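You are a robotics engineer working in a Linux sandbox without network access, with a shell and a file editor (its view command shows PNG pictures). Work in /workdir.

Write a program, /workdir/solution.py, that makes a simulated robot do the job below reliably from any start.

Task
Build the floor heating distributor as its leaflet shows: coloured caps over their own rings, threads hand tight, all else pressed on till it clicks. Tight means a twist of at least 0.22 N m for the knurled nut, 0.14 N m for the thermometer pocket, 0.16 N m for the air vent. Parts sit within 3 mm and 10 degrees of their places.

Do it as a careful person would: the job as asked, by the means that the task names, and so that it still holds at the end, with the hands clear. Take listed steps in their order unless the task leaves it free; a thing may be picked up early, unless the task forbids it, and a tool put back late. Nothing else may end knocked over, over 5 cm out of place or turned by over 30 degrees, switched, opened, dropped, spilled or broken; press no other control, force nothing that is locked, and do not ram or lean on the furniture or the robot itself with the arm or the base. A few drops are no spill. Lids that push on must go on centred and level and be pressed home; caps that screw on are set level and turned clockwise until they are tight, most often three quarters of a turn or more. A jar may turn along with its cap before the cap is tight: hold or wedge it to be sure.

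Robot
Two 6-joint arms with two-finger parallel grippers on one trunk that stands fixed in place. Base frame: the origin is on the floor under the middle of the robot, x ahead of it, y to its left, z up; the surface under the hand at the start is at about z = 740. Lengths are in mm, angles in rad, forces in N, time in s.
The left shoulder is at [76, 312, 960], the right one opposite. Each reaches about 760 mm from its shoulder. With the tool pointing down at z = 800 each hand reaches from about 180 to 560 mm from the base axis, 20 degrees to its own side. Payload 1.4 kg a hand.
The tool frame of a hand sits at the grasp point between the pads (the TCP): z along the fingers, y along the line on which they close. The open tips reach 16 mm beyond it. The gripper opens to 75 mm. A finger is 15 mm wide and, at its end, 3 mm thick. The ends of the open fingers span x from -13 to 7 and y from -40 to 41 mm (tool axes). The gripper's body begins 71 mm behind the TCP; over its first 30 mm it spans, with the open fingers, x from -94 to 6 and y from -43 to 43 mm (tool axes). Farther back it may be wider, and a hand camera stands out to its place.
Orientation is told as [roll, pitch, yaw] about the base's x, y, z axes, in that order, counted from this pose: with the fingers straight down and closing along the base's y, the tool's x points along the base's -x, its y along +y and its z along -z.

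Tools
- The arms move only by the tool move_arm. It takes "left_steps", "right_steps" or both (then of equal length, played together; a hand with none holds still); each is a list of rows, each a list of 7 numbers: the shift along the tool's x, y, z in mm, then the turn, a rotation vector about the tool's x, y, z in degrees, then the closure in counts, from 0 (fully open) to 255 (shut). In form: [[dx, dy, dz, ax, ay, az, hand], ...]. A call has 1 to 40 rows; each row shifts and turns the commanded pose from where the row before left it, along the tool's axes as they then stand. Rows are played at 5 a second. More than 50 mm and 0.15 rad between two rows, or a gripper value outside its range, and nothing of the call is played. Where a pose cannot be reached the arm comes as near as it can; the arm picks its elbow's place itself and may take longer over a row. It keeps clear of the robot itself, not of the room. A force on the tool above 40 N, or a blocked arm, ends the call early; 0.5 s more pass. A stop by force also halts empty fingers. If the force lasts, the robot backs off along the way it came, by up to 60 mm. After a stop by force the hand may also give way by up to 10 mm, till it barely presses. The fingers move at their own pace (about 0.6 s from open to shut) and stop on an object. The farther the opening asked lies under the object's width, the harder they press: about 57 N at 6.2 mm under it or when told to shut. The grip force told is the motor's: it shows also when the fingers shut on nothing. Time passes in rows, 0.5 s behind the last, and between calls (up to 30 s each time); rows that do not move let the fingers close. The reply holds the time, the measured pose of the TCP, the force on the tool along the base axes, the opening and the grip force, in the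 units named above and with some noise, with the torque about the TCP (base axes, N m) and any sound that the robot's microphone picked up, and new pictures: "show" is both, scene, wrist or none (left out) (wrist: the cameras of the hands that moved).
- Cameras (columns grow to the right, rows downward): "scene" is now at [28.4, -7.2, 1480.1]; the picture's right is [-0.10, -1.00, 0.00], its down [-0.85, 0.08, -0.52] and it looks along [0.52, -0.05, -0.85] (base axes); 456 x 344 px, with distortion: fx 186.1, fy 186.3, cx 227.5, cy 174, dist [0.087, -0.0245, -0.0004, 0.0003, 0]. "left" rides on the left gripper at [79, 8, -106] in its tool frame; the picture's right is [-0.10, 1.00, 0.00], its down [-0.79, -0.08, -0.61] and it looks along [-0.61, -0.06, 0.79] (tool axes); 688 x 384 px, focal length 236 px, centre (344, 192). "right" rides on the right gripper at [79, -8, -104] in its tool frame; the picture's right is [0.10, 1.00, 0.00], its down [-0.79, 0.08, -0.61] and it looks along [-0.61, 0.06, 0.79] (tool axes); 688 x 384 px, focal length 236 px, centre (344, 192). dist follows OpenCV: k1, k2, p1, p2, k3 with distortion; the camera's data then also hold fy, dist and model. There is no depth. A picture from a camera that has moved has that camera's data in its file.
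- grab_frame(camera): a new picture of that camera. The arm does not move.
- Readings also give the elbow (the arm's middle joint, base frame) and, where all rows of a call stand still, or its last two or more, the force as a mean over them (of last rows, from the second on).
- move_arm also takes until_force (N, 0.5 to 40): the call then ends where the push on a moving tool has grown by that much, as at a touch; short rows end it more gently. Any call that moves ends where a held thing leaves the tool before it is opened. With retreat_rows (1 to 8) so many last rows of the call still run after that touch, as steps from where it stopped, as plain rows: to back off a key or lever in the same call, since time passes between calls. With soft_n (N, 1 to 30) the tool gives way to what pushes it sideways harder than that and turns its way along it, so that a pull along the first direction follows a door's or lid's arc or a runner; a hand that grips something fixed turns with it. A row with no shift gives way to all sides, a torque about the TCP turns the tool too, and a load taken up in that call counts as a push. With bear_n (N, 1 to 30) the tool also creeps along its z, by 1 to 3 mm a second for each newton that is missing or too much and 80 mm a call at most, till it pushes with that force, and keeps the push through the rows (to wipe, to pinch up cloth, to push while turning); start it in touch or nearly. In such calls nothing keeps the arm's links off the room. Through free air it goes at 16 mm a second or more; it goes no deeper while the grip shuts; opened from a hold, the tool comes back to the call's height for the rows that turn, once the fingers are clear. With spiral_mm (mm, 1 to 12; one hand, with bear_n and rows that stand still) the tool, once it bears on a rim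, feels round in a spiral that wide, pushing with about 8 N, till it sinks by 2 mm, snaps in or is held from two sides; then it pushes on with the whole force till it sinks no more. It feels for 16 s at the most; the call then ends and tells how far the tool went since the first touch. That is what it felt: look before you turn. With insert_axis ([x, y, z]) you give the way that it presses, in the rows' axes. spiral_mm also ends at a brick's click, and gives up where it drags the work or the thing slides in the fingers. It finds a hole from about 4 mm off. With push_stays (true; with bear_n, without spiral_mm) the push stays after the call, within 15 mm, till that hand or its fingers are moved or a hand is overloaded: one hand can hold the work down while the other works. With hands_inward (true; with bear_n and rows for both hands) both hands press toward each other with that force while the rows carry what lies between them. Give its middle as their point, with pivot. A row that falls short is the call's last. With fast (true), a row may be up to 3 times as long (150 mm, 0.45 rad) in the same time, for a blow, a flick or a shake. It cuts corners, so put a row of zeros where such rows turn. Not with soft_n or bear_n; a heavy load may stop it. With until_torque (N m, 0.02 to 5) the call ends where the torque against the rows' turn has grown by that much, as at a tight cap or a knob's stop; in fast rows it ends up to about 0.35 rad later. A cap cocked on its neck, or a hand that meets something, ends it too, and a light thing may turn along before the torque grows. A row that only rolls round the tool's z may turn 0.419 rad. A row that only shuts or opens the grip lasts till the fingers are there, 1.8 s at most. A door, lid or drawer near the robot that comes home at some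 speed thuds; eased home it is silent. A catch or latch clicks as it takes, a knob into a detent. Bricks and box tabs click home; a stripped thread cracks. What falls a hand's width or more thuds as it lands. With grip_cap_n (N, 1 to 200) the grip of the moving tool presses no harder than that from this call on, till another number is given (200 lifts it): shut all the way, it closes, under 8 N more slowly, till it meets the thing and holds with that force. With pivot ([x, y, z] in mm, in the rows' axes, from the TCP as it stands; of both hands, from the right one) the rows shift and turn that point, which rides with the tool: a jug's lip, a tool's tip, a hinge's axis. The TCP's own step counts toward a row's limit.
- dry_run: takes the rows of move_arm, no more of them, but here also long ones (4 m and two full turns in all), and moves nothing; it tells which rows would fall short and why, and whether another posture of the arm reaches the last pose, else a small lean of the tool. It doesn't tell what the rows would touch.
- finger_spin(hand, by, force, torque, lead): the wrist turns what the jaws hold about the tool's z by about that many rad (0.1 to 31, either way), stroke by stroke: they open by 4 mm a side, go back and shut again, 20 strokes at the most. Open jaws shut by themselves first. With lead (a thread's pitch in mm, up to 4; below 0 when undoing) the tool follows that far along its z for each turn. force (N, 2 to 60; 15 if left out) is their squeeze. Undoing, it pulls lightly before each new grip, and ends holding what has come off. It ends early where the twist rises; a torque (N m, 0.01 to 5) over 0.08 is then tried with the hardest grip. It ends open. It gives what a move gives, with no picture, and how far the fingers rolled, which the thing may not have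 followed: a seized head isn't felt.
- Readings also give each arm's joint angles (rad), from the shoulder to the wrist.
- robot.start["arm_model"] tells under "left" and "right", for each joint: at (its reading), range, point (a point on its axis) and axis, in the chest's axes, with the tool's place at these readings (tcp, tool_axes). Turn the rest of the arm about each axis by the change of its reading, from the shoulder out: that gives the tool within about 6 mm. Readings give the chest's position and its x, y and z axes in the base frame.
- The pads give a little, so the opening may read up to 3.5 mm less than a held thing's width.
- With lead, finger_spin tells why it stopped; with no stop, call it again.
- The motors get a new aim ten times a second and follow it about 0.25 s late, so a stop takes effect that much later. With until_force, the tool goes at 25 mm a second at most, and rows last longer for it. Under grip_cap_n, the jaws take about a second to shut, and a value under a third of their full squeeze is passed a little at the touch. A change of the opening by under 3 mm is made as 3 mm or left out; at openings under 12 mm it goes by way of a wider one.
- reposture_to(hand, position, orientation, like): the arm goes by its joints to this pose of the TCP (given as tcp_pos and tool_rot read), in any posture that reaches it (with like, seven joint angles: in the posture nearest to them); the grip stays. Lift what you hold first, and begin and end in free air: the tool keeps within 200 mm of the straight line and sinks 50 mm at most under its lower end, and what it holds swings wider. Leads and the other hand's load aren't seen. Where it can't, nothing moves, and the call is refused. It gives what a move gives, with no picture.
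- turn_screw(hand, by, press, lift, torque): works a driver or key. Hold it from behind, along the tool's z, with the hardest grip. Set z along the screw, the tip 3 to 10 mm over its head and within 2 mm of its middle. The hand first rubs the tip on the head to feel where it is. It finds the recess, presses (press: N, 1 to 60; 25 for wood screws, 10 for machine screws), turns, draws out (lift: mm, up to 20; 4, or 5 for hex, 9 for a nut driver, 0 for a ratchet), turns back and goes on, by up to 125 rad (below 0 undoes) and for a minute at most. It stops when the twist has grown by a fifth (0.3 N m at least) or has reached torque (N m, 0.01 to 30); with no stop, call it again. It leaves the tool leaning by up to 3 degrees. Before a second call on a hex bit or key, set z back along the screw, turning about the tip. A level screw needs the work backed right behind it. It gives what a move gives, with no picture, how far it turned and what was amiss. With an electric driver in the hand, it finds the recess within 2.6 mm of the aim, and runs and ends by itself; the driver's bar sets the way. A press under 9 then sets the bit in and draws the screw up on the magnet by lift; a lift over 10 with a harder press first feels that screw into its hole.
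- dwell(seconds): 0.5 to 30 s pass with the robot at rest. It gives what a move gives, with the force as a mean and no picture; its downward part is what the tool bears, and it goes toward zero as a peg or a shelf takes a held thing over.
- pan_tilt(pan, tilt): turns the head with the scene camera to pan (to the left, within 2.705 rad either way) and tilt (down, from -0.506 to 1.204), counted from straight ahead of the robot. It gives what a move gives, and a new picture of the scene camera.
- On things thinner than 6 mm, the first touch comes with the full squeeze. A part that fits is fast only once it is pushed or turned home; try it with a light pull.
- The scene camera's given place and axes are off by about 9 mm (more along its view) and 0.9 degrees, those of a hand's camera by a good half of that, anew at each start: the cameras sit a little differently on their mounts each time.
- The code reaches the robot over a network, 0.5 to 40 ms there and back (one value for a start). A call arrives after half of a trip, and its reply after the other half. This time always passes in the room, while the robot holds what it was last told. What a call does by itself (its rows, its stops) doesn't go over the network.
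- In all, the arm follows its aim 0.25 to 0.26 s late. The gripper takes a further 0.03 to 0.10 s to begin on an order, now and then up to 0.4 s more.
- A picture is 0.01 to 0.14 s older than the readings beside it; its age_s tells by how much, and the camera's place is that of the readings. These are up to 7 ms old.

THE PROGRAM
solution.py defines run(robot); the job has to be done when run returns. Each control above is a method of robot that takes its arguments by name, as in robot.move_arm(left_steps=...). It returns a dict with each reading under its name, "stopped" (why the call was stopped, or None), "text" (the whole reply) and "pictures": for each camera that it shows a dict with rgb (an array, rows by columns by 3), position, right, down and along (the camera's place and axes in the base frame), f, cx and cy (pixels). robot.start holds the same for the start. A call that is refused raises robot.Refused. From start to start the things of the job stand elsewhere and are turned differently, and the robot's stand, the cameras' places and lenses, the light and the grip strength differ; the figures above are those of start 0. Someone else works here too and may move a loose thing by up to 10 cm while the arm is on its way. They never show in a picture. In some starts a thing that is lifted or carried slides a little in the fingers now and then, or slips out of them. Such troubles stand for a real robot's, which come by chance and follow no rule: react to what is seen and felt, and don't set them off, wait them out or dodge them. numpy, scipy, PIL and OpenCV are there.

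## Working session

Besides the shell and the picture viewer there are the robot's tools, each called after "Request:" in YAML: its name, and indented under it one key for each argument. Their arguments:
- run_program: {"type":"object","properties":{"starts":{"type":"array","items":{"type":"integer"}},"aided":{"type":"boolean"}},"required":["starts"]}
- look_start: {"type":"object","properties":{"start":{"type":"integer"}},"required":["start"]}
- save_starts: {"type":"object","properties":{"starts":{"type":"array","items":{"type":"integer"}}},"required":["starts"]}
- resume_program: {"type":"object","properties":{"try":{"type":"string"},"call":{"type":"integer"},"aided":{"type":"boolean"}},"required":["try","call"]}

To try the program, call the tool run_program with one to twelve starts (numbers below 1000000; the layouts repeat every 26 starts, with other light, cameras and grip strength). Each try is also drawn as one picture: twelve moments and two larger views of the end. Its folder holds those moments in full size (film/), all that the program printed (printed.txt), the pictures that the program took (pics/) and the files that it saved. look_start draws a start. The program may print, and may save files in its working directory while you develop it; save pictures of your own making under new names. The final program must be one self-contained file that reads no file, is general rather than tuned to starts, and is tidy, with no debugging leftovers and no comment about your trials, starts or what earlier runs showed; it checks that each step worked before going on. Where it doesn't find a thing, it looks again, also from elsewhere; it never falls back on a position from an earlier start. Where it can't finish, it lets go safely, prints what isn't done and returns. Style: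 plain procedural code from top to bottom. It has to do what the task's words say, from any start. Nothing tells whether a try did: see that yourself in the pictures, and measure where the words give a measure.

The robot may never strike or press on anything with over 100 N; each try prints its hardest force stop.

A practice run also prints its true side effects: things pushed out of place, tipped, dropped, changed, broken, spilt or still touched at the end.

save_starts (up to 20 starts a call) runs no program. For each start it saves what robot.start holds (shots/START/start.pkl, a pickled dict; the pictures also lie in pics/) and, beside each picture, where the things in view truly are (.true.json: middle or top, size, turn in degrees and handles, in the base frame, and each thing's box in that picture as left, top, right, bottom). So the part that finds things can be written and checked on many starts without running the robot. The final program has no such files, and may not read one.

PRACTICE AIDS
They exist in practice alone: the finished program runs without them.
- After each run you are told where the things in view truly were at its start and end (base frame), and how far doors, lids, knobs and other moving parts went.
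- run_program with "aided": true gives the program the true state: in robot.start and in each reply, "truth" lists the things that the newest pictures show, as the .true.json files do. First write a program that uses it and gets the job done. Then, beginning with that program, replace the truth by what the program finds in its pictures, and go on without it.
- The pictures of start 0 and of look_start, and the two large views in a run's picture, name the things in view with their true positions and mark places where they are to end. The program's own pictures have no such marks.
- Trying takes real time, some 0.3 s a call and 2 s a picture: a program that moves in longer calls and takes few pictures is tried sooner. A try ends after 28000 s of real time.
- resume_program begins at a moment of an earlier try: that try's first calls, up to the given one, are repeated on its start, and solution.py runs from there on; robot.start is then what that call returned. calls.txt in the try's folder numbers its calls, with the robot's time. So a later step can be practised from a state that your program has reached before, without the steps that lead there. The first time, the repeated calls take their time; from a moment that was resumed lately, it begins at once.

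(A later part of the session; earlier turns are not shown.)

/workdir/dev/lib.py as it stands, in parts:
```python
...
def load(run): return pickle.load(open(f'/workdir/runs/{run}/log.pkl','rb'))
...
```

```bash
cd /workdir; show(){ awk -v a=$2 -v b=$3 '{split($2,n,"#"); if (n[2]>=a && n[2]<=b) print}' runs/025_start$1/out.txt | grep -v " look \| travel \|axis_of" | sed -E 's/ +/ /g; s/mouth=\[[^]]*\] //; s/ force=\[[^]]*\]//; s/ loose=[0-9.]*//; s/ slid=False//; s/kind=//; s/height=//' | cut -c1-150; }; show 65 519 640 | cut -d' ' -f3- | awk '/see_hold/{if(k++%3)next}1'; echo; show 72 370 480 | cut -d' ' -f3- | awk '/see_hold/{if(k++%3)next}1'
```

```text
#519 see_hold nut mark=0.59 pose=[-151.9 -324.5 35. ]t1h-32 d=[ 0.37 -0.16 0.44] a=0.6 TRUE-EST=[-0.2 0.6 0. ] t1 y-25.0
#519 deliver seat=0.39 place=inf
#519 put_in nut arm=right tool=[ -7.2 -94.6 85.9]t144h14
#525 aimed along=-0.84 across=0 foot=[ -0.74 -92.3 79.45]
#526 feel 72.50 foot=[ 3.19 1.35 77.19]
#533 aimed along=-1.85 across=0 foot=[ -1.97 -93.33 80.28]
#534 feel 72.50 foot=[ 1.24 0.19 76.22]
#537 see_hold nut mark=0.37 pose=[ -1.7 -91.9 113.1]t1h18 d=[0.04 0.01 0.03] a=0.1 TRUE-EST=[-0.4 -1.1 -0.1] t0 y3.0
#541 aimed along=-0.25 across=0 foot=[ -1.48 -92.85 80.84]
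#542 feel 72.50 foot=[ 2.29 0.93 76.42]
#549 aimed along=-1.25 across=1.30 foot=[ -1.75 -91.76 80.78]
#550 feel 72.50 foot=[-0.15 0.95 76.17]
aimed along=-1.24 across=-1.30 foot=[ -1.09 -94.89 81.45]
feel 72.50 foot=[ 1.09 -1.62 76.24]
see_hold nut mark=0.51 pose=[ -2.3 -94.7 113.5]t1h16 d=[ 0.02 -0.03 0.01] a=0.1 TRUE-EST=[ 0.2 -0.4 0.5] t0 y3.0
aimed along=1.37 across=0 foot=[ 0.93 -91.72 80.72]
feel 72.50 foot=[ 4.16 1.15 77.12]
aimed along=-3.23 across=0 foot=[ -3.23 -93.61 80.54]
feel 72.50 foot=[-1.11 -0.63 76.26]
aimed along=0.15 across=1.80 foot=[ 0.1 -91.31 79.51]
feel 72.50 foot=[ 2.56 3.33 77.15]
see_hold nut mark=0.38 pose=[ -4. -91.9 111.8]t1h27 d=[-0.02 0.02 -0.02] a=0.5 TRUE-EST=[-0.1 -0.2 0.2] t1 y4.0
aimed along=0.18 across=-1.80 foot=[ 0.82 -94.77 79.74]
feel 72.50 foot=[ 1.8 -1.7 75.88]
feel 66.50 foot=[ 1.76 -1.64 74.83]
wriggle was=[ 1.76 -94.64 74.83] foot=[ 1.22 -92.35 73.22]
aimed along=2.96 across=0 foot=[ 3.33 -92.44 81.31]
feel 72.50 foot=[ 4.2 1.92 76.98]
trouble text=the part does not go in
deliver seat=inf place=1.69
set_down nut tool=[-267.4 -87. 12.6]t144h44 pose=[-262. -82. -9.]t0h-68
see_again nut own=0.82 mark=0.82 was=[-260.6 -81.1 -9. ]t0h-68 pose=[-260.1 -82.3 -9. ]t0h-126 sunk=-0.06 TRUE-EST=[ 0.2 -0.6 0. ] t0 y33.
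grasp nut arm=right cost=0.60 awkward=0.04 makeshift=False tool=[-266.1 -87.6 11.6]t144h42 width=34 pose=[-260.1 -82.3 -9. ]t0h-126
see_again nut own=0.81 mark=0.81 was=[-260.1 -82.3 -9. ]t0h-126 pose=[-260.1 -82.2 -8.9]t0h-135 sunk=0.02 TRUE-EST=[ 0.2 -0.7 -0.1] t0 y33
close_on miss=[ 0.29 0.25 0.49 0. -0. 0. ]
see_hold nut mark=0.56 pose=[-263.8 -81.2 28. ]t1h-45 d=[ 0. -0.08 0.27] a=0.4 TRUE-EST=[ 0.7 -0.8 -1. ] t0 y33.0
deliver seat=0.39 place=inf
put_in nut arm=right tool=[ -7.8 -94.9 84.9]t144h14
aimed along=-0.83 across=0 foot=[ -1.62 -93.1 80.37]
feel 72.50 foot=[-0.56 0.01 72.23]
feel 66.50 foot=[-0.8 -0.21 67.51]
feel 62.50 foot=[-0.24 -0.05 63.72]
check_seat nut mark=0.38 off=[ 0.28 -0.11 4.18 -0.01 0. -0.08] TRUE-EST=[ 1. -1. 4.] t0 y8.0
stroke arm=right start=75.00 end=-30.00 tool=[ -7.9 -93. 76. ]t126h0 gain=0.19
check_seat nut mark=0.54 off=[-0.01 -0.12 4.43 -0. 0. 0.05] TRUE-EST=[ 1. -1. 4.] t0 y8.0
close_on miss=[ 0.48 1.07 -0.17 0. 0. 0. ]

#371 see_hold nut mark=0.60 pose=[-164.5 -390.6 36.4]t23h180 d=[-0.69 0.19 0.11] a=0.1 TRUE-EST=[-1. -0.5 -0.6] t24 y-63.0
#371 deliver seat=0.41 place=inf
#371 put_in nut arm=right tool=[ -7.4 -33.9 84.7]t150h20
#373 deliver seat=0.38 place=inf
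#373 put_in nut arm=right tool=[ -6.5 -33.5 88.5]t148h20
#379 aimed along=-0.70 across=0 foot=[ -0.93 -31.84 81.28]
#380 feel 72.50 foot=[ 1.45 -0.54 78.18]
#383 see_hold nut mark=0.43 pose=[ -0.7 -33.4 114.5]t0h-14 d=[-0.01 0.01 -0.03] a=0.1 TRUE-EST=[ 1.6 1.4 -1.5] t0 y-52.0
#387 aimed along=-1.70 across=0 foot=[ -1.29 -32.17 81.11]
#388 feel 72.50 foot=[ 1.19 -0.45 77.88]
#395 aimed along=-0.11 across=0 foot=[ 0.48 -31.44 80.25]
#396 feel 72.50 foot=[ 1.23 0.02 77.86]
#403 aimed along=-1.11 across=1.30 foot=[ -1.55 -30.18 81.33]
#404 feel 72.50 foot=[ 0.89 1.49 78.19]
#407 see_hold nut mark=0.42 pose=[ -0.3 -32.9 116.7]t0h-73 d=[ 0.06 0.07 -0. ] a=0.3 TRUE-EST=[ 2.3 0.9 -1.7] t0 y-52.0
#411 aimed along=-1.12 across=-1.30 foot=[ -1.03 -33.09 81.26]
#412 feel 72.50 foot=[ 0.25 -1.76 78.33]
#419 aimed along=1.48 across=0 foot=[ 1.38 -31.41 80.68]
#420 feel 72.50 foot=[ 1.12 -0.01 77.91]
#427 aimed along=-3.12 across=0 foot=[ -2.69 -32.51 80.99]
#428 feel 72.50 foot=[-1.73 -0.89 77.89]
#431 see_hold nut mark=0.41 pose=[ -0.4 -32.9 117.1]t0h-94 d=[ 0.09 -0. -0. ] a=0.2 TRUE-EST=[ 2.4 1. -1.1] t0 y-52.0
#435 aimed along=0.28 across=1.80 foot=[ -0.38 -29.78 81.21]
#436 feel 72.50 foot=[ 1.01 1.7 78.31]
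#443 aimed along=0.28 across=-1.80 foot=[ 0.61 -33.84 82.04]
#444 feel 72.50 foot=[ 0.33 -1.8 77.96]
#451 aimed along=3.07 across=0 foot=[ 2.09 -31.64 81.08]
#452 feel 72.50 foot=[ 1.67 -0.07 77.76]
#454 trouble text=the part does not go in
#455 deliver seat=inf place=1.68
#455 set_down nut tool=[-258.2 -32.4 15.1]t147h-56 pose=[-254. -38. -9.]t0h-63
#457 see_hold nut mark=0.75 slid=True pose=[-251.2 -42.4 17.2]t1h162 d=[-1.94 0.25 3.07] a=0.8 TRUE-EST=[-0.7 0.3 -1.2] t1 y-127.0
#457 deliver seat=inf place=1.61
#457 set_down nut tool=[-300.5 -36.4 16.8]t148h120 pose=[-306. -28. -9.]t0h-3
#465 see_again nut own=0.82 mark=0.82 was=[-305.5 -28.5 -9. ]t0h-3 pose=[-305.3 -29.5 -9. ]t1h-62 sunk=-0.02 TRUE-EST=[ 0.3 0.6 -0. ] t0 y48.0
#465 grasp nut arm=right cost=0.71 awkward=0.03 makeshift=False tool=[-301.8 -36.7 11.6]t143h116 width=34 pose=[-305.3 -29.5 -9. ]t1h-62
#467 see_again nut own=0.79 mark=0.79 was=[-305.3 -29.5 -9. ]t1h-62 pose=[-305.3 -29.8 -9. ]t1h-71 sunk=-0.06 TRUE-EST=[0.3 0.8 0. ] t0 y48.0
#471 close_on miss=[-0.17 -0.67 0.46 0.01 -0. -0.01]
#474 deliver seat=0.39 place=inf
#474 put_in nut arm=right tool=[ -7.9 -34.4 84. ]t144h20
#476 see_hold nut mark=0.32 pose=[ -1.1 -31.3 118.9]t0h-4 d=[-0.04 0.07 0.14] a=0.3 TRUE-EST=[0. 0.3 0.1] t0 y-45.0
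#480 aimed along=-0.86 across=0 foot=[ -1.65 -31.81 80.43]
```

```bash
cd /workdir/dev; python3 p11.py 018 019 020 021 025 > /dev/null; python3 - <<'E'
import pickle,numpy as np
R=[x for x in pickle.load(open('/tmp/p11.pkl','rb')) if x['n']==1]
print(len(R))
for lo,hi in ((110,128),(128,140),(140,146),(146,181)):
    print('tilt',lo,hi,' '.join('%4.1f:%2d/%2d'%(a,sum(x['ok'] for x in f),len(f)) for a in np.arange(-2.5,1.5,.5) for f in [[x for x in R if lo<=x['tilt']<hi and a<=x['a']<a+.5]]))
for k in ('insert','nut','red','yellow','green','blue','pocket','vent','dial','tip','handle'):
    print('%-7s'%k,' '.join('%4.1f:%2d/%2d'%(a,sum(x['ok'] for x in f),len(f)) for a in np.arange(-2.5,1.5,.5) for f in [[x for x in R if x['kind']==k and a<=x['a']<a+.5]]))
E
```

```text
666
tilt 110 128 -2.5:26/34 -2.0:58/66 -1.5:63/73 -1.0:16/21 -0.5: 3/ 4  0.0: 1/ 2  0.5: 0/ 0  1.0: 0/ 0
tilt 128 140 -2.5:15/15 -2.0:44/49 -1.5:99/105 -1.0:52/59 -0.5:22/28  0.0: 8/ 9  0.5: 0/ 0  1.0: 0/ 0
tilt 140 146 -2.5: 3/ 3 -2.0: 8/ 8 -1.5:18/18 -1.0:22/27 -0.5:29/33  0.0:12/16  0.5: 1/ 2  1.0: 0/ 0
tilt 146 181 -2.5: 1/ 1 -2.0: 5/ 8 -1.5: 7/11 -1.0:10/15 -0.5:19/20  0.0:10/13  0.5: 2/ 5  1.0: 1/ 3
insert  -2.5:10/12 -2.0:31/33 -1.5:49/50 -1.0:32/33 -0.5:10/10  0.0: 5/ 5  0.5: 0/ 0  1.0: 0/ 0
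nut     -2.5:12/14 -2.0:29/32 -1.5:54/58 -1.0:19/28 -0.5: 3/ 8  0.0: 0/ 3  0.5: 1/ 1  1.0: 0/ 0
red     -2.5: 3/ 3 -2.0: 4/ 5 -1.5:11/11 -1.0: 5/ 6 -0.5: 8/ 9  0.0: 4/ 4  0.5: 0/ 0  1.0: 0/ 0
yellow  -2.5: 0/ 1 -2.0: 4/ 5 -1.5:10/11 -1.0: 7/ 9 -0.5: 6/ 6  0.0: 0/ 1  0.5: 1/ 1  1.0: 0/ 0
green   -2.5: 2/ 2 -2.0: 3/ 5 -1.5: 8/ 9 -1.0: 5/ 6 -0.5: 8/ 8  0.0: 3/ 3  0.5: 0/ 0  1.0: 0/ 0
blue    -2.5: 1/ 1 -2.0: 3/ 3 -1.5:11/12 -1.0:10/10 -0.5: 3/ 3  0.0: 4/ 5  0.5: 0/ 0  1.0: 0/ 0
pocket  -2.5: 6/ 7 -2.0:12/12 -1.5:14/15 -1.0: 6/ 6 -0.5: 1/ 2  0.0: 0/ 0  0.5: 0/ 0  1.0: 0/ 0
vent    -2.5: 7/ 8 -2.0:14/14 -1.5: 7/ 7 -1.0: 1/ 2 -0.5: 5/ 5  0.0: 2/ 2  0.5: 0/ 0  1.0: 0/ 0
dial    -2.5: 1/ 1 -2.0: 3/ 7 -1.5:11/13 -1.0: 2/ 5 -0.5: 6/ 9  0.0: 1/ 3  0.5: 0/ 2  1.0: 0/ 1
tip     -2.5: 1/ 2 -2.0: 4/ 7 -1.5: 3/ 5 -1.0: 7/ 7 -0.5:15/16  0.0: 8/ 9  0.5: 0/ 0  1.0: 0/ 0
handle  -2.5: 2/ 2 -2.0: 8/ 8 -1.5: 9/16 -1.0: 6/10 -0.5: 8/ 9  0.0: 4/ 5  0.5: 1/ 3  1.0: 1/ 2
```

```bash
cd /workdir; cat src/i_skills.py
```

```text
# ------------------------------------------------------------------------ taking and setting down

def close_on(job, arm, tool, width):
    """Comes down with open jaws to this pose of the tool and shuts them on something of this width."""
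    aim = steer(job, arm, tool, (14, 5, 0))
    if length((tool_pose(arm) - tool)[:3, 3]) > 1.5 and not held_up(arm, tool):
        glide(job, arm, aim)
    dbg(job, 'close_on', miss=change(tool, tool_pose(arm)), tool=tool, force=arm.force)  #DBG
    if held_up(arm, tool) or length((tool_pose(arm) - tool)[:3, 3]) > 5:
        raise Trouble('the fingers are held up')
    play(job, arm, [0])
    check_grip(arm, width)


def check_grip(arm, width):
    if abs(arm.width + 1.2 - width) > 4:
        raise Trouble(f'the jaws closed to {arm.width:.0f} mm on a part of {width:.0f} mm')


def approach(job, plan):
    """Brings a hand over the part and looks at it, till the best grasp lies right below; tells that grasp."""
    grasp = choose_grasp(job, plan)
    for looks in range(5):
        if grasp.cost == np.inf:
            raise Trouble('the part cannot be taken')
        arm = grasp.arm
        dbg(job, 'grasp', kind=plan.part.kind.name, arm=arm.name, cost=grasp.cost, awkward=grasp.awkward, makeshift=grasp.makeshift, tool=grasp.tool, width=grasp.width, pose=plan.part.pose)  #DBG
        reach(job, arm, raised(grasp.tool, HOVER), grasp.opening)
        if looks < 4:
            see_again(job, arm, plan.part)
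            grasp = choose_grasp(job, plan, near=grasp)
        if grasp.cost < np.inf and grasp.arm is arm and abs(grasp.opening - arm.width) < 3:
            step = change(tool_pose(arm), raised(grasp.tool, HOVER))
            if length(step[:3]) < 11 and length(step[3:]) < 0.22:
                break
    return grasp


def take(job, plan):
    """Picks the part up from where it lies."""
    part, grasp = plan.part, approach(job, plan)
    arm = grasp.arm
    arm.opening = grasp.opening
    part.failed.append(grasp.tool)
    try:
        glide(job, arm, raised(grasp.tool, HOVER - 8), rest=0)
        close_on(job, arm, grasp.tool, grasp.width)
    except Trouble as trouble:
        raise trouble if len(part.failed) % 3 else not_there(job, part)
    miss = change(grasp.tool, tool_pose(arm))
    arm.hold = arm.grasped = nudge(-miss * (1, 0, 1, 0, 1, 0)) @ inverse(grasp.tool) @ part.pose
    arm.part, arm.span, arm.makeshift, arm.sagged = part, grasp.width, grasp.makeshift, []
    arm.taken_from, part.arm, part.pose = (tool_pose(arm), part.pose), arm, None
    rise(job, arm)
    part.failed.pop()
    see_hold(job, arm, look(job, arm), (0, 15, 30, -15) if part.kind.name == 'pocket' else (0,))


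def let_go(job, arm, pose=None):
    """Opens the jaws and lifts the hand; a part that it held stays in this pose."""
    if arm.part:
        arm.part.arm, arm.part.pose, arm.part = None, pose, None
    play(job, arm, [arm.opening])
    rise(job, arm)


def set_down(job, arm, tool, pose):
    """Lets go of the held part with the tool in one pose, so that it rests in the other, unless it has slid on the way."""
    part, kind = arm.part, arm.part.kind
    dbg(job, 'set_down', kind=kind.name, tool=tool, pose=pose)  #DBG
    reach(job, arm, raised(tool, HOVER - 12))
    if not see_hold(job, arm, look(job, arm)):
        floor, lowest = (carry(T, kind.corners)[:, 2].min() for T in (pose, tool @ arm.hold))
        glide(job, arm, raised(steer(job, arm, raised(tool, max(floor - lowest, 0)), (10, 3)), -1), pace=2)
        let_go(job, arm, shifted(pose, (middle(kind, held_pose(arm)) - middle(kind, pose)) * (1, 1, 0)))
        part.known = not arm.makeshift
        see_again(job, arm, part)


# --------------------------------------------------------------------------------- filling a seat

# Where a part feels for its way in, one after another: mm beyond the seat's axis as the hand sees it, and to the left.
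AIMS = ((0, 0), (-1, 0), (0.6, 0), (-0.4, 1.3), (-0.4, -1.3), (2.2, 0), (-2.4, 0), (1, 1.8), (1, -1.8), (3.8, 0))


def axis_of(job, view, seat):
    """Where the seat's mouth is seen: on the part that bears it, if there is one."""
    mouth = np.r_[seat.pose[:2, 3], seat.mouth]
    bases = [other.part for other in job.seats if other.done and other.pose[1, 3] == seat.pose[1, 3]][:1]
    for base in bases:
        mark, pose = seen_at(job, [view], base.kind, base.seat.pose, (0.4, 0.4, 1, 0.008, 0.008, 0.2), base)
        dbg(job, 'axis_of', kind=base.kind.name, mark=mark, pose=pose)  #DBG
        if mark > LIKELY:
            return np.r_[carry(pose @ inverse(base.seat.pose), mouth)[:2], seat.mouth]
    return mouth


def feel_down(job, arm, seat, aim):
    """Lowers the held part from its seat's mouth, where aim has the tool, as long as it follows; tells whether it went in."""
    stop = seat.pose[2, 3] + seat.loose
    for height in np.maximum(np.arange(seat.mouth - 6, stop - 7, -6), stop - 2):
        glide(job, arm, raised(aim, height - seat.mouth), pace=2)
        x, y, z = held_pose(arm)[:3, 3] - (*seat.pose[:2, 3], 0)
        dbg(job, 'feel', height=height, foot=np.array([x, y, z]), force=arm.force)  #DBG
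        if z > height + 3.6 or np.hypot(x, y) > 4:
            break
    return z < seat.mouth - 2.8 and np.hypot(x, y) < 4


def wriggle(job, arm, seat):
    """Works a part that has begun to go in down to its stop; tells whether it got there, or a push fit well on its way."""
    pose = held_pose(arm)
    tool = frame((*seat.pose[:2, 3], pose[2, 3]), spin(np.cross(pose[:3, 2], EZ)) @ pose[:3, :3]) @ inverse(arm.hold)
    stop, pad = seat.pose[2, 3] + seat.loose, carry(tool, PADS[0][0])
    turns = [T for T in (turned(tool, seat.pose[:3, 3], a * DEG * EZ) for a in (0, 4, 0, -4, 0, 0)) if room(arm, T) > 0]
    play(job, arm, [q for T in turns for q in [pushing(arm, T, pad, 6)] * 2])
    glide(job, arm, raised(tool, stop - 1 - pose[2, 3]), pace=5)
    dbg(job, 'wriggle', was=pose[:3, 3], foot=held_pose(arm)[:3, 3])  #DBG
    x, y, z = held_pose(arm)[:3, 3] - (*seat.pose[:2, 3], 0)
    return z < (seat.mouth - 5 if seat.clicks else stop + 2.5) and np.hypot(x, y) < 6


def put_in(job, arm, seat, pose):
    """Brings the held part to its seat and feels for the way in; tells whether it is in."""
    def tool_at(place):
        return frame(place, pose[:3, :3]) @ inverse(arm.hold)

    dbg(job, 'put_in', kind=seat.kind.name, arm=arm.name, tool=tool_at(pose[:3, 3]))  #DBG
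    reach(job, arm, tool_at((*pose[:2, 3], seat.clear + 12)))
    job.clicked, seat.fast, seat.presses, seat.turned = False, False, 0, 0
    for along, across in AIMS:
        view = look(job, arm)
        if see_hold(job, arm, view):
            return False
        tool, mouth, foot_point = tool_pose(arm), axis_of(job, view, seat), arm.hold[:3, 3]
        away = np.r_[unit(tool[:2, 2] - tool[:2, 0]), 0]
        along += 2.5 * (0.25 + tool[2, 0])  # a leaning hand is pushed ahead as the part touches
        if seat.clear > seat.mouth and held_pose(arm)[2, 3] > seat.clear:
            steer(job, arm, tool_at(mouth), (seat.clear - seat.mouth + 4,), foot_point)
        aim = steer(job, arm, tool_at(mouth + along * away + across * np.cross(EZ, away)), (8, 4.5, 2.5), foot_point)
        dbg(job, 'aimed', along=along, across=across, mouth=mouth, foot=held_pose(arm)[:3, 3])  #DBG
        if feel_down(job, arm, seat, aim):
            if held_pose(arm)[2, 3] < seat.pose[2, 3] + seat.loose + 1 or wriggle(job, arm, seat):
                return True
        glide(job, arm, raised(aim, 4), pace=4, rest=0)
        glide(job, arm, raised(tool_at(mouth), seat.clear - seat.mouth + 12))
    arm.makeshift = True
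    raise Trouble('the part does not go in')


def push(job, arm, tool, point, forces):
    """Pushes down with one force after another till something clicks; tells whether the part gave way."""
    free = motor_joints(arm, tool)[0]
    for force in forces:
        aim, backlash = pushing(arm, tool, point, force), np.clip(arm.q - free, -0.04, 0.04) * (1, 1, 1, 0, 0, 0)
        stop = play(job, arm, swing(arm, aim_of(arm), aim + backlash * (force > 10), 14), rest=2, expected=('blocked', 'force'))
        dbg(job, 'push', force=force, read=arm.force, moved=(tool_pose(arm) - tool)[:3, 3], lag=(aim_of(arm) - arm.q) / DEG, off=(arm.q - free) / DEG, stop=stop, clicked=job.clicked)  #DBG
        gave_way = length(arm.q - free) > 0.02 + 0.6 * length(aim - free)
        if stop or gave_way or job.clicked or arm.force[2] > 36:
            break
    return gave_way


def press_home(job, arm, seat, tool):
    """Presses the gripped part on till it clicks, lets go and looks at it.

    Where pressing brings no click time and again, a light pull tells whether the part is fast already."""
    point = np.r_[seat.pose[:2, 3], carry(tool, PADS[0][0])[2]]
    eased = raised(tool, min(seat.pose[2, 3] + seat.loose - (tool @ arm.hold)[2, 3], 0))
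    seat.presses += 1
    gave_way = push(job, arm, tool, point, (5, 10, 15, 19, 23, 27, 31, 35, 39, 43) if seat.clicks else (6,))
    play(job, arm, swing(arm, aim_of(arm), motor_joints(arm, eased)[0], 18))
    if not gave_way and not job.clicked:
        seat.fast |= not seat.clicks or seat.presses >= 3 and not push(job, arm, tool, point, (-5,))
    let_go(job, arm, seat.pose)
    seat.fast, job.clicked = seat.fast or job.clicked, False
    seat.done = check_seat(job, arm, seat) < 3 and seat.fast


def check_seat(job, arm, seat):
    """Looks at the part in its seat; tells how far it stands above its place."""
    part = seat.part
    for views in (lambda: [look(job, arm)], lambda: inspect(job, middle(part.kind, seat.pose), 2)):
        views = views()
        fits = [seen_at(job, views, part.kind, raised(seat.pose, by), (1, 1, 2, 0.02, 0.02, 0.3), part) for by in (0, 4.5) if views]
        mark, pose = max(fits, key=lambda fit: fit[0], default=(0, None))
        dbg(job, 'check_seat', kind=part.kind.name, mark=mark, off=None if pose is None else change(seat.pose, pose))  #DBG
        if mark > LIKELY - 0.1:
            return pose[2, 3] - seat.pose[2, 3]
    lose(job, part, seat.pose[:3, 3])
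    raise Trouble('the part is not in its seat')


def deliver(job, arm, plan):
    """Puts the held part into its seat if it is held well for that, and else down where it can be taken better."""
    seat, part = plan.seat, plan.part
    cost, pose = (np.inf, None) if arm.makeshift else choose_seating(arm, plan)
    if cost > DIRECT and plan.spots is None:
        add_detours(job, plan)
    other_cost, *place = (np.inf,) if plan.spots is None else choose_place(arm, plan)
    dbg(job, 'deliver', seat=cost, place=other_cost)  #DBG
    if other_cost < cost:
        plan.lying[length(plan.spots[:, :2] - place[1][:2, 3]) < 40] += 0.5
        set_down(job, arm, *place)
    elif cost == np.inf:
        set_down(job, arm, *arm.taken_from)
    elif put_in(job, arm, seat, pose):
        part.seat, seat.part = seat, part
        if seat.twist:
            let_go(job, arm, raised(seat.pose, seat.loose))
            check_seat(job, arm, seat)
        else:
            press_home(job, arm, seat, frame((*seat.pose[:2, 3], held_pose(arm)[2, 3]), pose[:3, :3]) @ inverse(arm.hold))


def grip_in_seat(job, arm, seat, tool, width, opening):
    arm.opening = opening
    reach(job, arm, raised(tool, HOVER - 10), opening)
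    check_seat(job, arm, seat)
    reach(job, arm, raised(tool, HOVER - 10))
    close_on(job, arm, tool, width)


def press_again(job, seat):
    """Takes a new and steep hold of a part that sits in its seat, and presses it home."""
    holds, heights, offers = holds_of(seat.kind), height_map(job, (seat.part,)), []
    for arm in job.arms:
        k, tools, cost = seatings(arm, heights, seat, holds.tool, holds.width, holds.opening)
        offers += [(c + holds.cost[j] + 2 * (1 + T[2, 2]), arm, j, T) for c, j, T in zip(cost, k, tools) if c < np.inf]
    if not offers:
        raise Trouble('the seat is out of reach')
    _, arm, k, tool = min(offers, key=lambda offer: offer[0])
    grip_in_seat(job, arm, seat, raised(tool, seat.loose), holds.width[k], holds.opening[k])
    arm.hold = inverse(tool) @ seat.pose
    press_home(job, arm, seat, raised(tool, seat.loose))


# ---------------------------------------------------------------------------------------- threads

RESERVE = 10 * DEG  # of a stroke, for the last twist


def choose_stroke(job, seat):
    """The arm and hold that turn the part farthest at a time: the tool's pose at no turn, and the stroke's ends."""
    holds, heights, best = holds_of(seat.kind), height_map(job, (seat.part,)), Record(gain=-np.inf)
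    turns = np.arange(-110, 111, 5) * DEG
    spun = seat.pose @ np.array([frame(turn=a * EZ) for a in turns])
    upright = (holds.tool[:, 2, 2] < -0.25) & (holds.tool[:, 2, 0] <= 0) & (abs(holds.tool[:, 2, 1]) < 0.01)
    for arm, k in product(job.arms, np.flatnonzero(upright)):
        cost = awkwardness(arm, heights, spun @ holds.tool[k], holds.width[k], holds.opening[k], 10)
        for steps in range(32, 4, -1):
            worst = np.lib.stride_tricks.sliding_window_view(cost, steps + 1).max(1)
            stroke = steps * 5 * DEG - RESERVE
            flats = 60 * DEG if seat.kind.name == 'pocket' and stroke > 59 * DEG else 0
            stroke = flats * int(stroke / flats + 0.01) if flats else stroke
            gain = np.log(stroke) - worst.min() - holds.cost[k] + 0.3 * bool(flats)
            if gain > best.gain:
                start = turns[worst.argmin() + steps]
                best = Record(gain=gain, arm=arm, tool=seat.pose @ holds.tool[k], width=holds.width[k], opening=holds.opening[k],
                              start=start, end=start - stroke, flats=flats)
    if best.gain == -np.inf:
        raise Trouble('the seat is out of reach')
    return best


def turn_of(arm):
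    """How far the tool, with level jaws, is turned about the upright."""
    jaw = tool_pose(arm)[:3, 1]
    return np.arctan2(-jaw[0], jaw[1])


def twist_on(arm, seat):
    """The torque with which the part in the seat resists a clockwise turn."""
    lever = (tool_pose(arm) - seat.pose)[:3, 3] @ foot(arm)[:3, :3]
    return arm.torque[2] + np.cross(lever, arm.force)[2] / 1000


def screw_in(job, seat):
    """Turns the part in the seat clockwise, stroke by stroke, till it is tight."""
    stroke, axis = choose_stroke(job, seat), seat.pose[:3, 3]
    arm, point, firm = stroke.arm, carry(stroke.tool, PADS[0][0]), 1.6 * seat.twist + 0.07
    dbg(job, 'stroke', arm=arm.name, start=stroke.start / DEG, end=stroke.end / DEG, tool=stroke.tool, gain=stroke.gain)  #DBG

    def arc(a, b, pace, force=0):
        turns = np.linspace(a, b, int(np.ceil(abs(b - a) / (pace * DEG) + 0.01)) + 1)[1:]
        return [pushing(arm, turned(stroke.tool, axis, turn * EZ), np.r_[axis[:2], point[2]], force) for turn in turns]

    def tightness():
        """Twists on by degrees; tells 2 if the part then resists with far more than what is asked, 1 for a good deal more."""
        start, twists = turn_of(arm), []
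        for turn in start - RESERVE * np.array([0.06, 0.12, 0.18, 0.26, 0.36, 0.5, 0.65, 0.8, 1]):
            play(job, arm, arc(turn, turn, 8), rest=2)
            twists.append(twist_on(arm, seat))
            if twists[-1] > firm:
                break
        dbg(job, 'tight', twists=np.round(twists, 2), turned=(start - turn_of(arm)) / DEG)  #DBG
        play(job, arm, arc(turn_of(arm), turn_of(arm), 8), rest=0)
        return 2 if twists[-1] > firm else int(np.median(twists[-3:]) > seat.twist + 0.08)

    grip_in_seat(job, arm, seat, turned(stroke.tool, axis, (stroke.start + stroke.end) / 2 * EZ), stroke.width, stroke.opening)
    tight = 0
    for _ in range(int(1800 * DEG / (stroke.start - stroke.end)) + 3):
        start = turn_of(arm)
        slow = np.clip(start - (960 * DEG - seat.turned), stroke.end, start)
        quick, gentle = arc(start, slow, 8, 2), arc(slow, stroke.end, 2.5, 2)
        for leg in [quick + gentle[:5], *(gentle[k:k + 5] for k in range(5, len(gentle), 5))]:
            stop = play(job, arm, leg, rest=0, expected=('torque',), until_torque=0.25)
            if stop or twist_on(arm, seat) > firm:
                break
        seat.turned += start - turn_of(arm)
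        dbg(job, 'turned', total=seat.turned / DEG, twist=twist_on(arm, seat), stop=bool(stop), width=arm.width, pad=carry(tool_pose(arm), PADS[0][0]), force=arm.force)  #DBG
        if stop or tight or twist_on(arm, seat) > seat.twist:
            tight += int(twist_on(arm, seat) > firm) + tightness()
        if tight >= 2:
            break
        here, start = turn_of(arm), stroke.start
        if stroke.flats:
            start = here + stroke.flats * np.floor((start + 4 * DEG - here) / stroke.flats)
        back = arc(here, start, 8)
        play(job, arm, [*arc(here, here, 8), arm.opening, *back, back[-1], 0], rest=0)
        check_grip(arm, stroke.width)
    let_go(job, arm)
    seat.done = check_seat(job, arm, seat) < 2.2 and tight > 0
```

```bash
cd /workdir; cat src/j_run.py; cat dev/build.py; cat dev/ed.py
```

```text
# ---------------------------------------------------------------------------------------- the job

DIRECT = 1.6  # the cost up to which a part is brought to its seat without a thought of setting it down on the way


def best_plan(job, seat):
    """The plan for the loose part that is brought to the seat most easily, or for one that is in its way."""
    plans = [new_plan(job, part, seat) for part in job.parts if part.kind is seat.kind and part.pose is not None and not part.seat]
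    if not plans:
        raise Trouble('the part is not found')
    costs = [choose_grasp(job, plan).cost for plan in plans]
    if min(costs) > DIRECT:
        for plan in plans:
            add_detours(job, plan)
        costs = [choose_grasp(job, plan).cost for plan in plans]
    if min(costs) < np.inf:
        return plans[np.argmin(costs)]
    places = np.array([seat.pose[:3, 3]] + [plan.part.pose[:3, 3] for plan in plans])
    others = [(length(part.pose[:3, 3] - places).min(), part) for part in job.parts if part.pose is not None and not part.seat]
    for distance, other in sorted(others, key=lambda item: item[0]):
        if distance < 160 and other.kind is not seat.kind and other.cleared < 2:
            plan = new_plan(job, other, next(own for own in job.seats if own.kind is other.kind and not own.done))
            add_detours(job, plan)
            if choose_grasp(job, plan).cost < np.inf:
                other.cleared += 1
                return plan
    for plan in plans:
        lose(job, plan.part, plan.part.pose[:3, 3])
    raise Trouble('the part cannot be taken')


def advance(job, seat):
    """Does the next thing that the seat needs."""
    holder = next((arm for arm in job.arms if arm.part), None)
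    if holder:
        holder.makeshift |= job.plan.seat is not seat
        deliver(job, holder, job.plan)
    elif job.lost_at is not None:
        place, job.lost_at = job.lost_at, None
        search(job, place)
    elif seat.part:
        (screw_in if seat.twist else press_again)(job, seat)
    else:
        job.plan = best_plan(job, seat)
        take(job, job.plan)


def recover(job):
    """After a trouble: notes a part that has left the fingers, lets go of one that is in its seat, and lifts the hands."""
    for arm in job.arms:
        if arm.part and arm.width < 0.5 * arm.span:
            lose(job, arm.part, tool_pose(arm)[:3, 3])
        if not arm.parked:
            try:
                if arm.part and not arm.part.seat:
                    rise(job, arm)
                else:
                    let_go(job, arm, arm.part and arm.part.seat.pose)
            except Trouble as trouble:
                print(f'While lifting the {arm.name} hand: {trouble}.')


def fill(job, seat):
    """Works on the seat till it is done; tells whether that came about."""
    job.searches, job.clicked = 0, False
    for _ in range(30):
        try:
            advance(job, seat)
        except Trouble as trouble:
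            print(f'{seat.kind.name}: {trouble}.')
            dbg(job, 'trouble', text=str(trouble))  #DBG
            recover(job)
            if job.lost_at is None and any(part.kind is seat.kind for part in missing(job)):
                job.lost_at = seat.pose[:3, 3] - 150 * EX
        if seat.done:
            seat.part.pose = seat.pose
            dbg(job, 'done', kind=seat.kind.name)  #DBG
        if seat.done or job.searches >= 3:
            break
    return seat.done


def clear_hands(job):
    """Sets down what a hand still holds and parks both arms."""
    for arm in job.arms * 3:
        try:
            if arm.part:
                arm.makeshift = True
                deliver(job, arm, job.plan)
            if not arm.part:
                park(job, arm)
        except Trouble:
            recover(job)


def new_job(robot):
    seats = leaflet()
    parts = [Record(kind=seat.kind, pose=None, arm=None, seat=None, known=False, failed=[], cleared=0) for seat in seats]
    job = Record(robot=robot, arms=[new_arm('left', 1), new_arm('right', -1)], seats=seats, parts=parts, plan=None,
                 lost_at=None, searches=0, empty_spots=[], clicked=False, grey=np.zeros(3))
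    take_readings(job, robot.start)
    for arm in job.arms:
        arm.command = arm.read
    return job


def run(robot):
    job = new_job(robot)
    try:
        views = get_to_know(job)
        dbg(job, 'found', parts=[(part.kind.name, part.pose, getattr(part, 'mark', 0)) for part in job.parts], arms=[vars(arm) for arm in job.arms])  #DBG
        search(job, np.array([-200.0, 0, 10]), views)
        del views
        for seat in job.seats:
            if not fill(job, seat):
                break
    except Trouble as trouble:
        print(f'Stopped: {trouble}.')
    clear_hands(job)
    left = [seat.kind.name for seat in job.seats if not seat.done]
    print('Not done: ' + ', '.join(left) + '.' if left else 'The distributor is built.')
"""build.py final | dev [extra.py]"""
import glob,sys,re
def source(dev):
    out=[]
    for f in sorted(glob.glob('/workdir/src/[a-y]_*.py')):
        for l in open(f).read().splitlines():
            if l.endswith('#DBG'):
                if dev: out.append(l)
            elif l.endswith('#FIN'):
                if not dev: out.append(l[:-4].rstrip())
            else: out.append(l)
    return '\n'.join(out)+'\n'
if __name__=='__main__':
    s=source(sys.argv[1]=='dev')
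    if sys.argv[1]=='dev': s+=open('/workdir/dev/rec.py').read()+open('/workdir/dev/tail.py').read()+''.join(open(f).read() for f in sys.argv[2:])
    compile(s,'solution.py','exec');open('/workdir/solution.py','w').write(s);print(len(s.splitlines()),'lines')
def sub(f,a,b,n=1):
    p='/workdir/src/'+f;s=open(p).read()
    assert s.count(a)>=1,(f,a)
    assert n==0 or s.count(a)==n,(f,a,s.count(a))
    open(p,'w').write(s.replace(a,b))
def fn(f,name,new):
    """replace a whole top-level function"""
    import re
    p='/workdir/src/'+f;s=open(p).read()
    i=s.index(f'def {name}(');m=re.search(r'\n\n\n(?=\S)',s[i:]);j=i+m.start()+1 if m else len(s)
    open(p,'w').write(s[:i]+new.strip('\n')+'\n'+s[j:])
```

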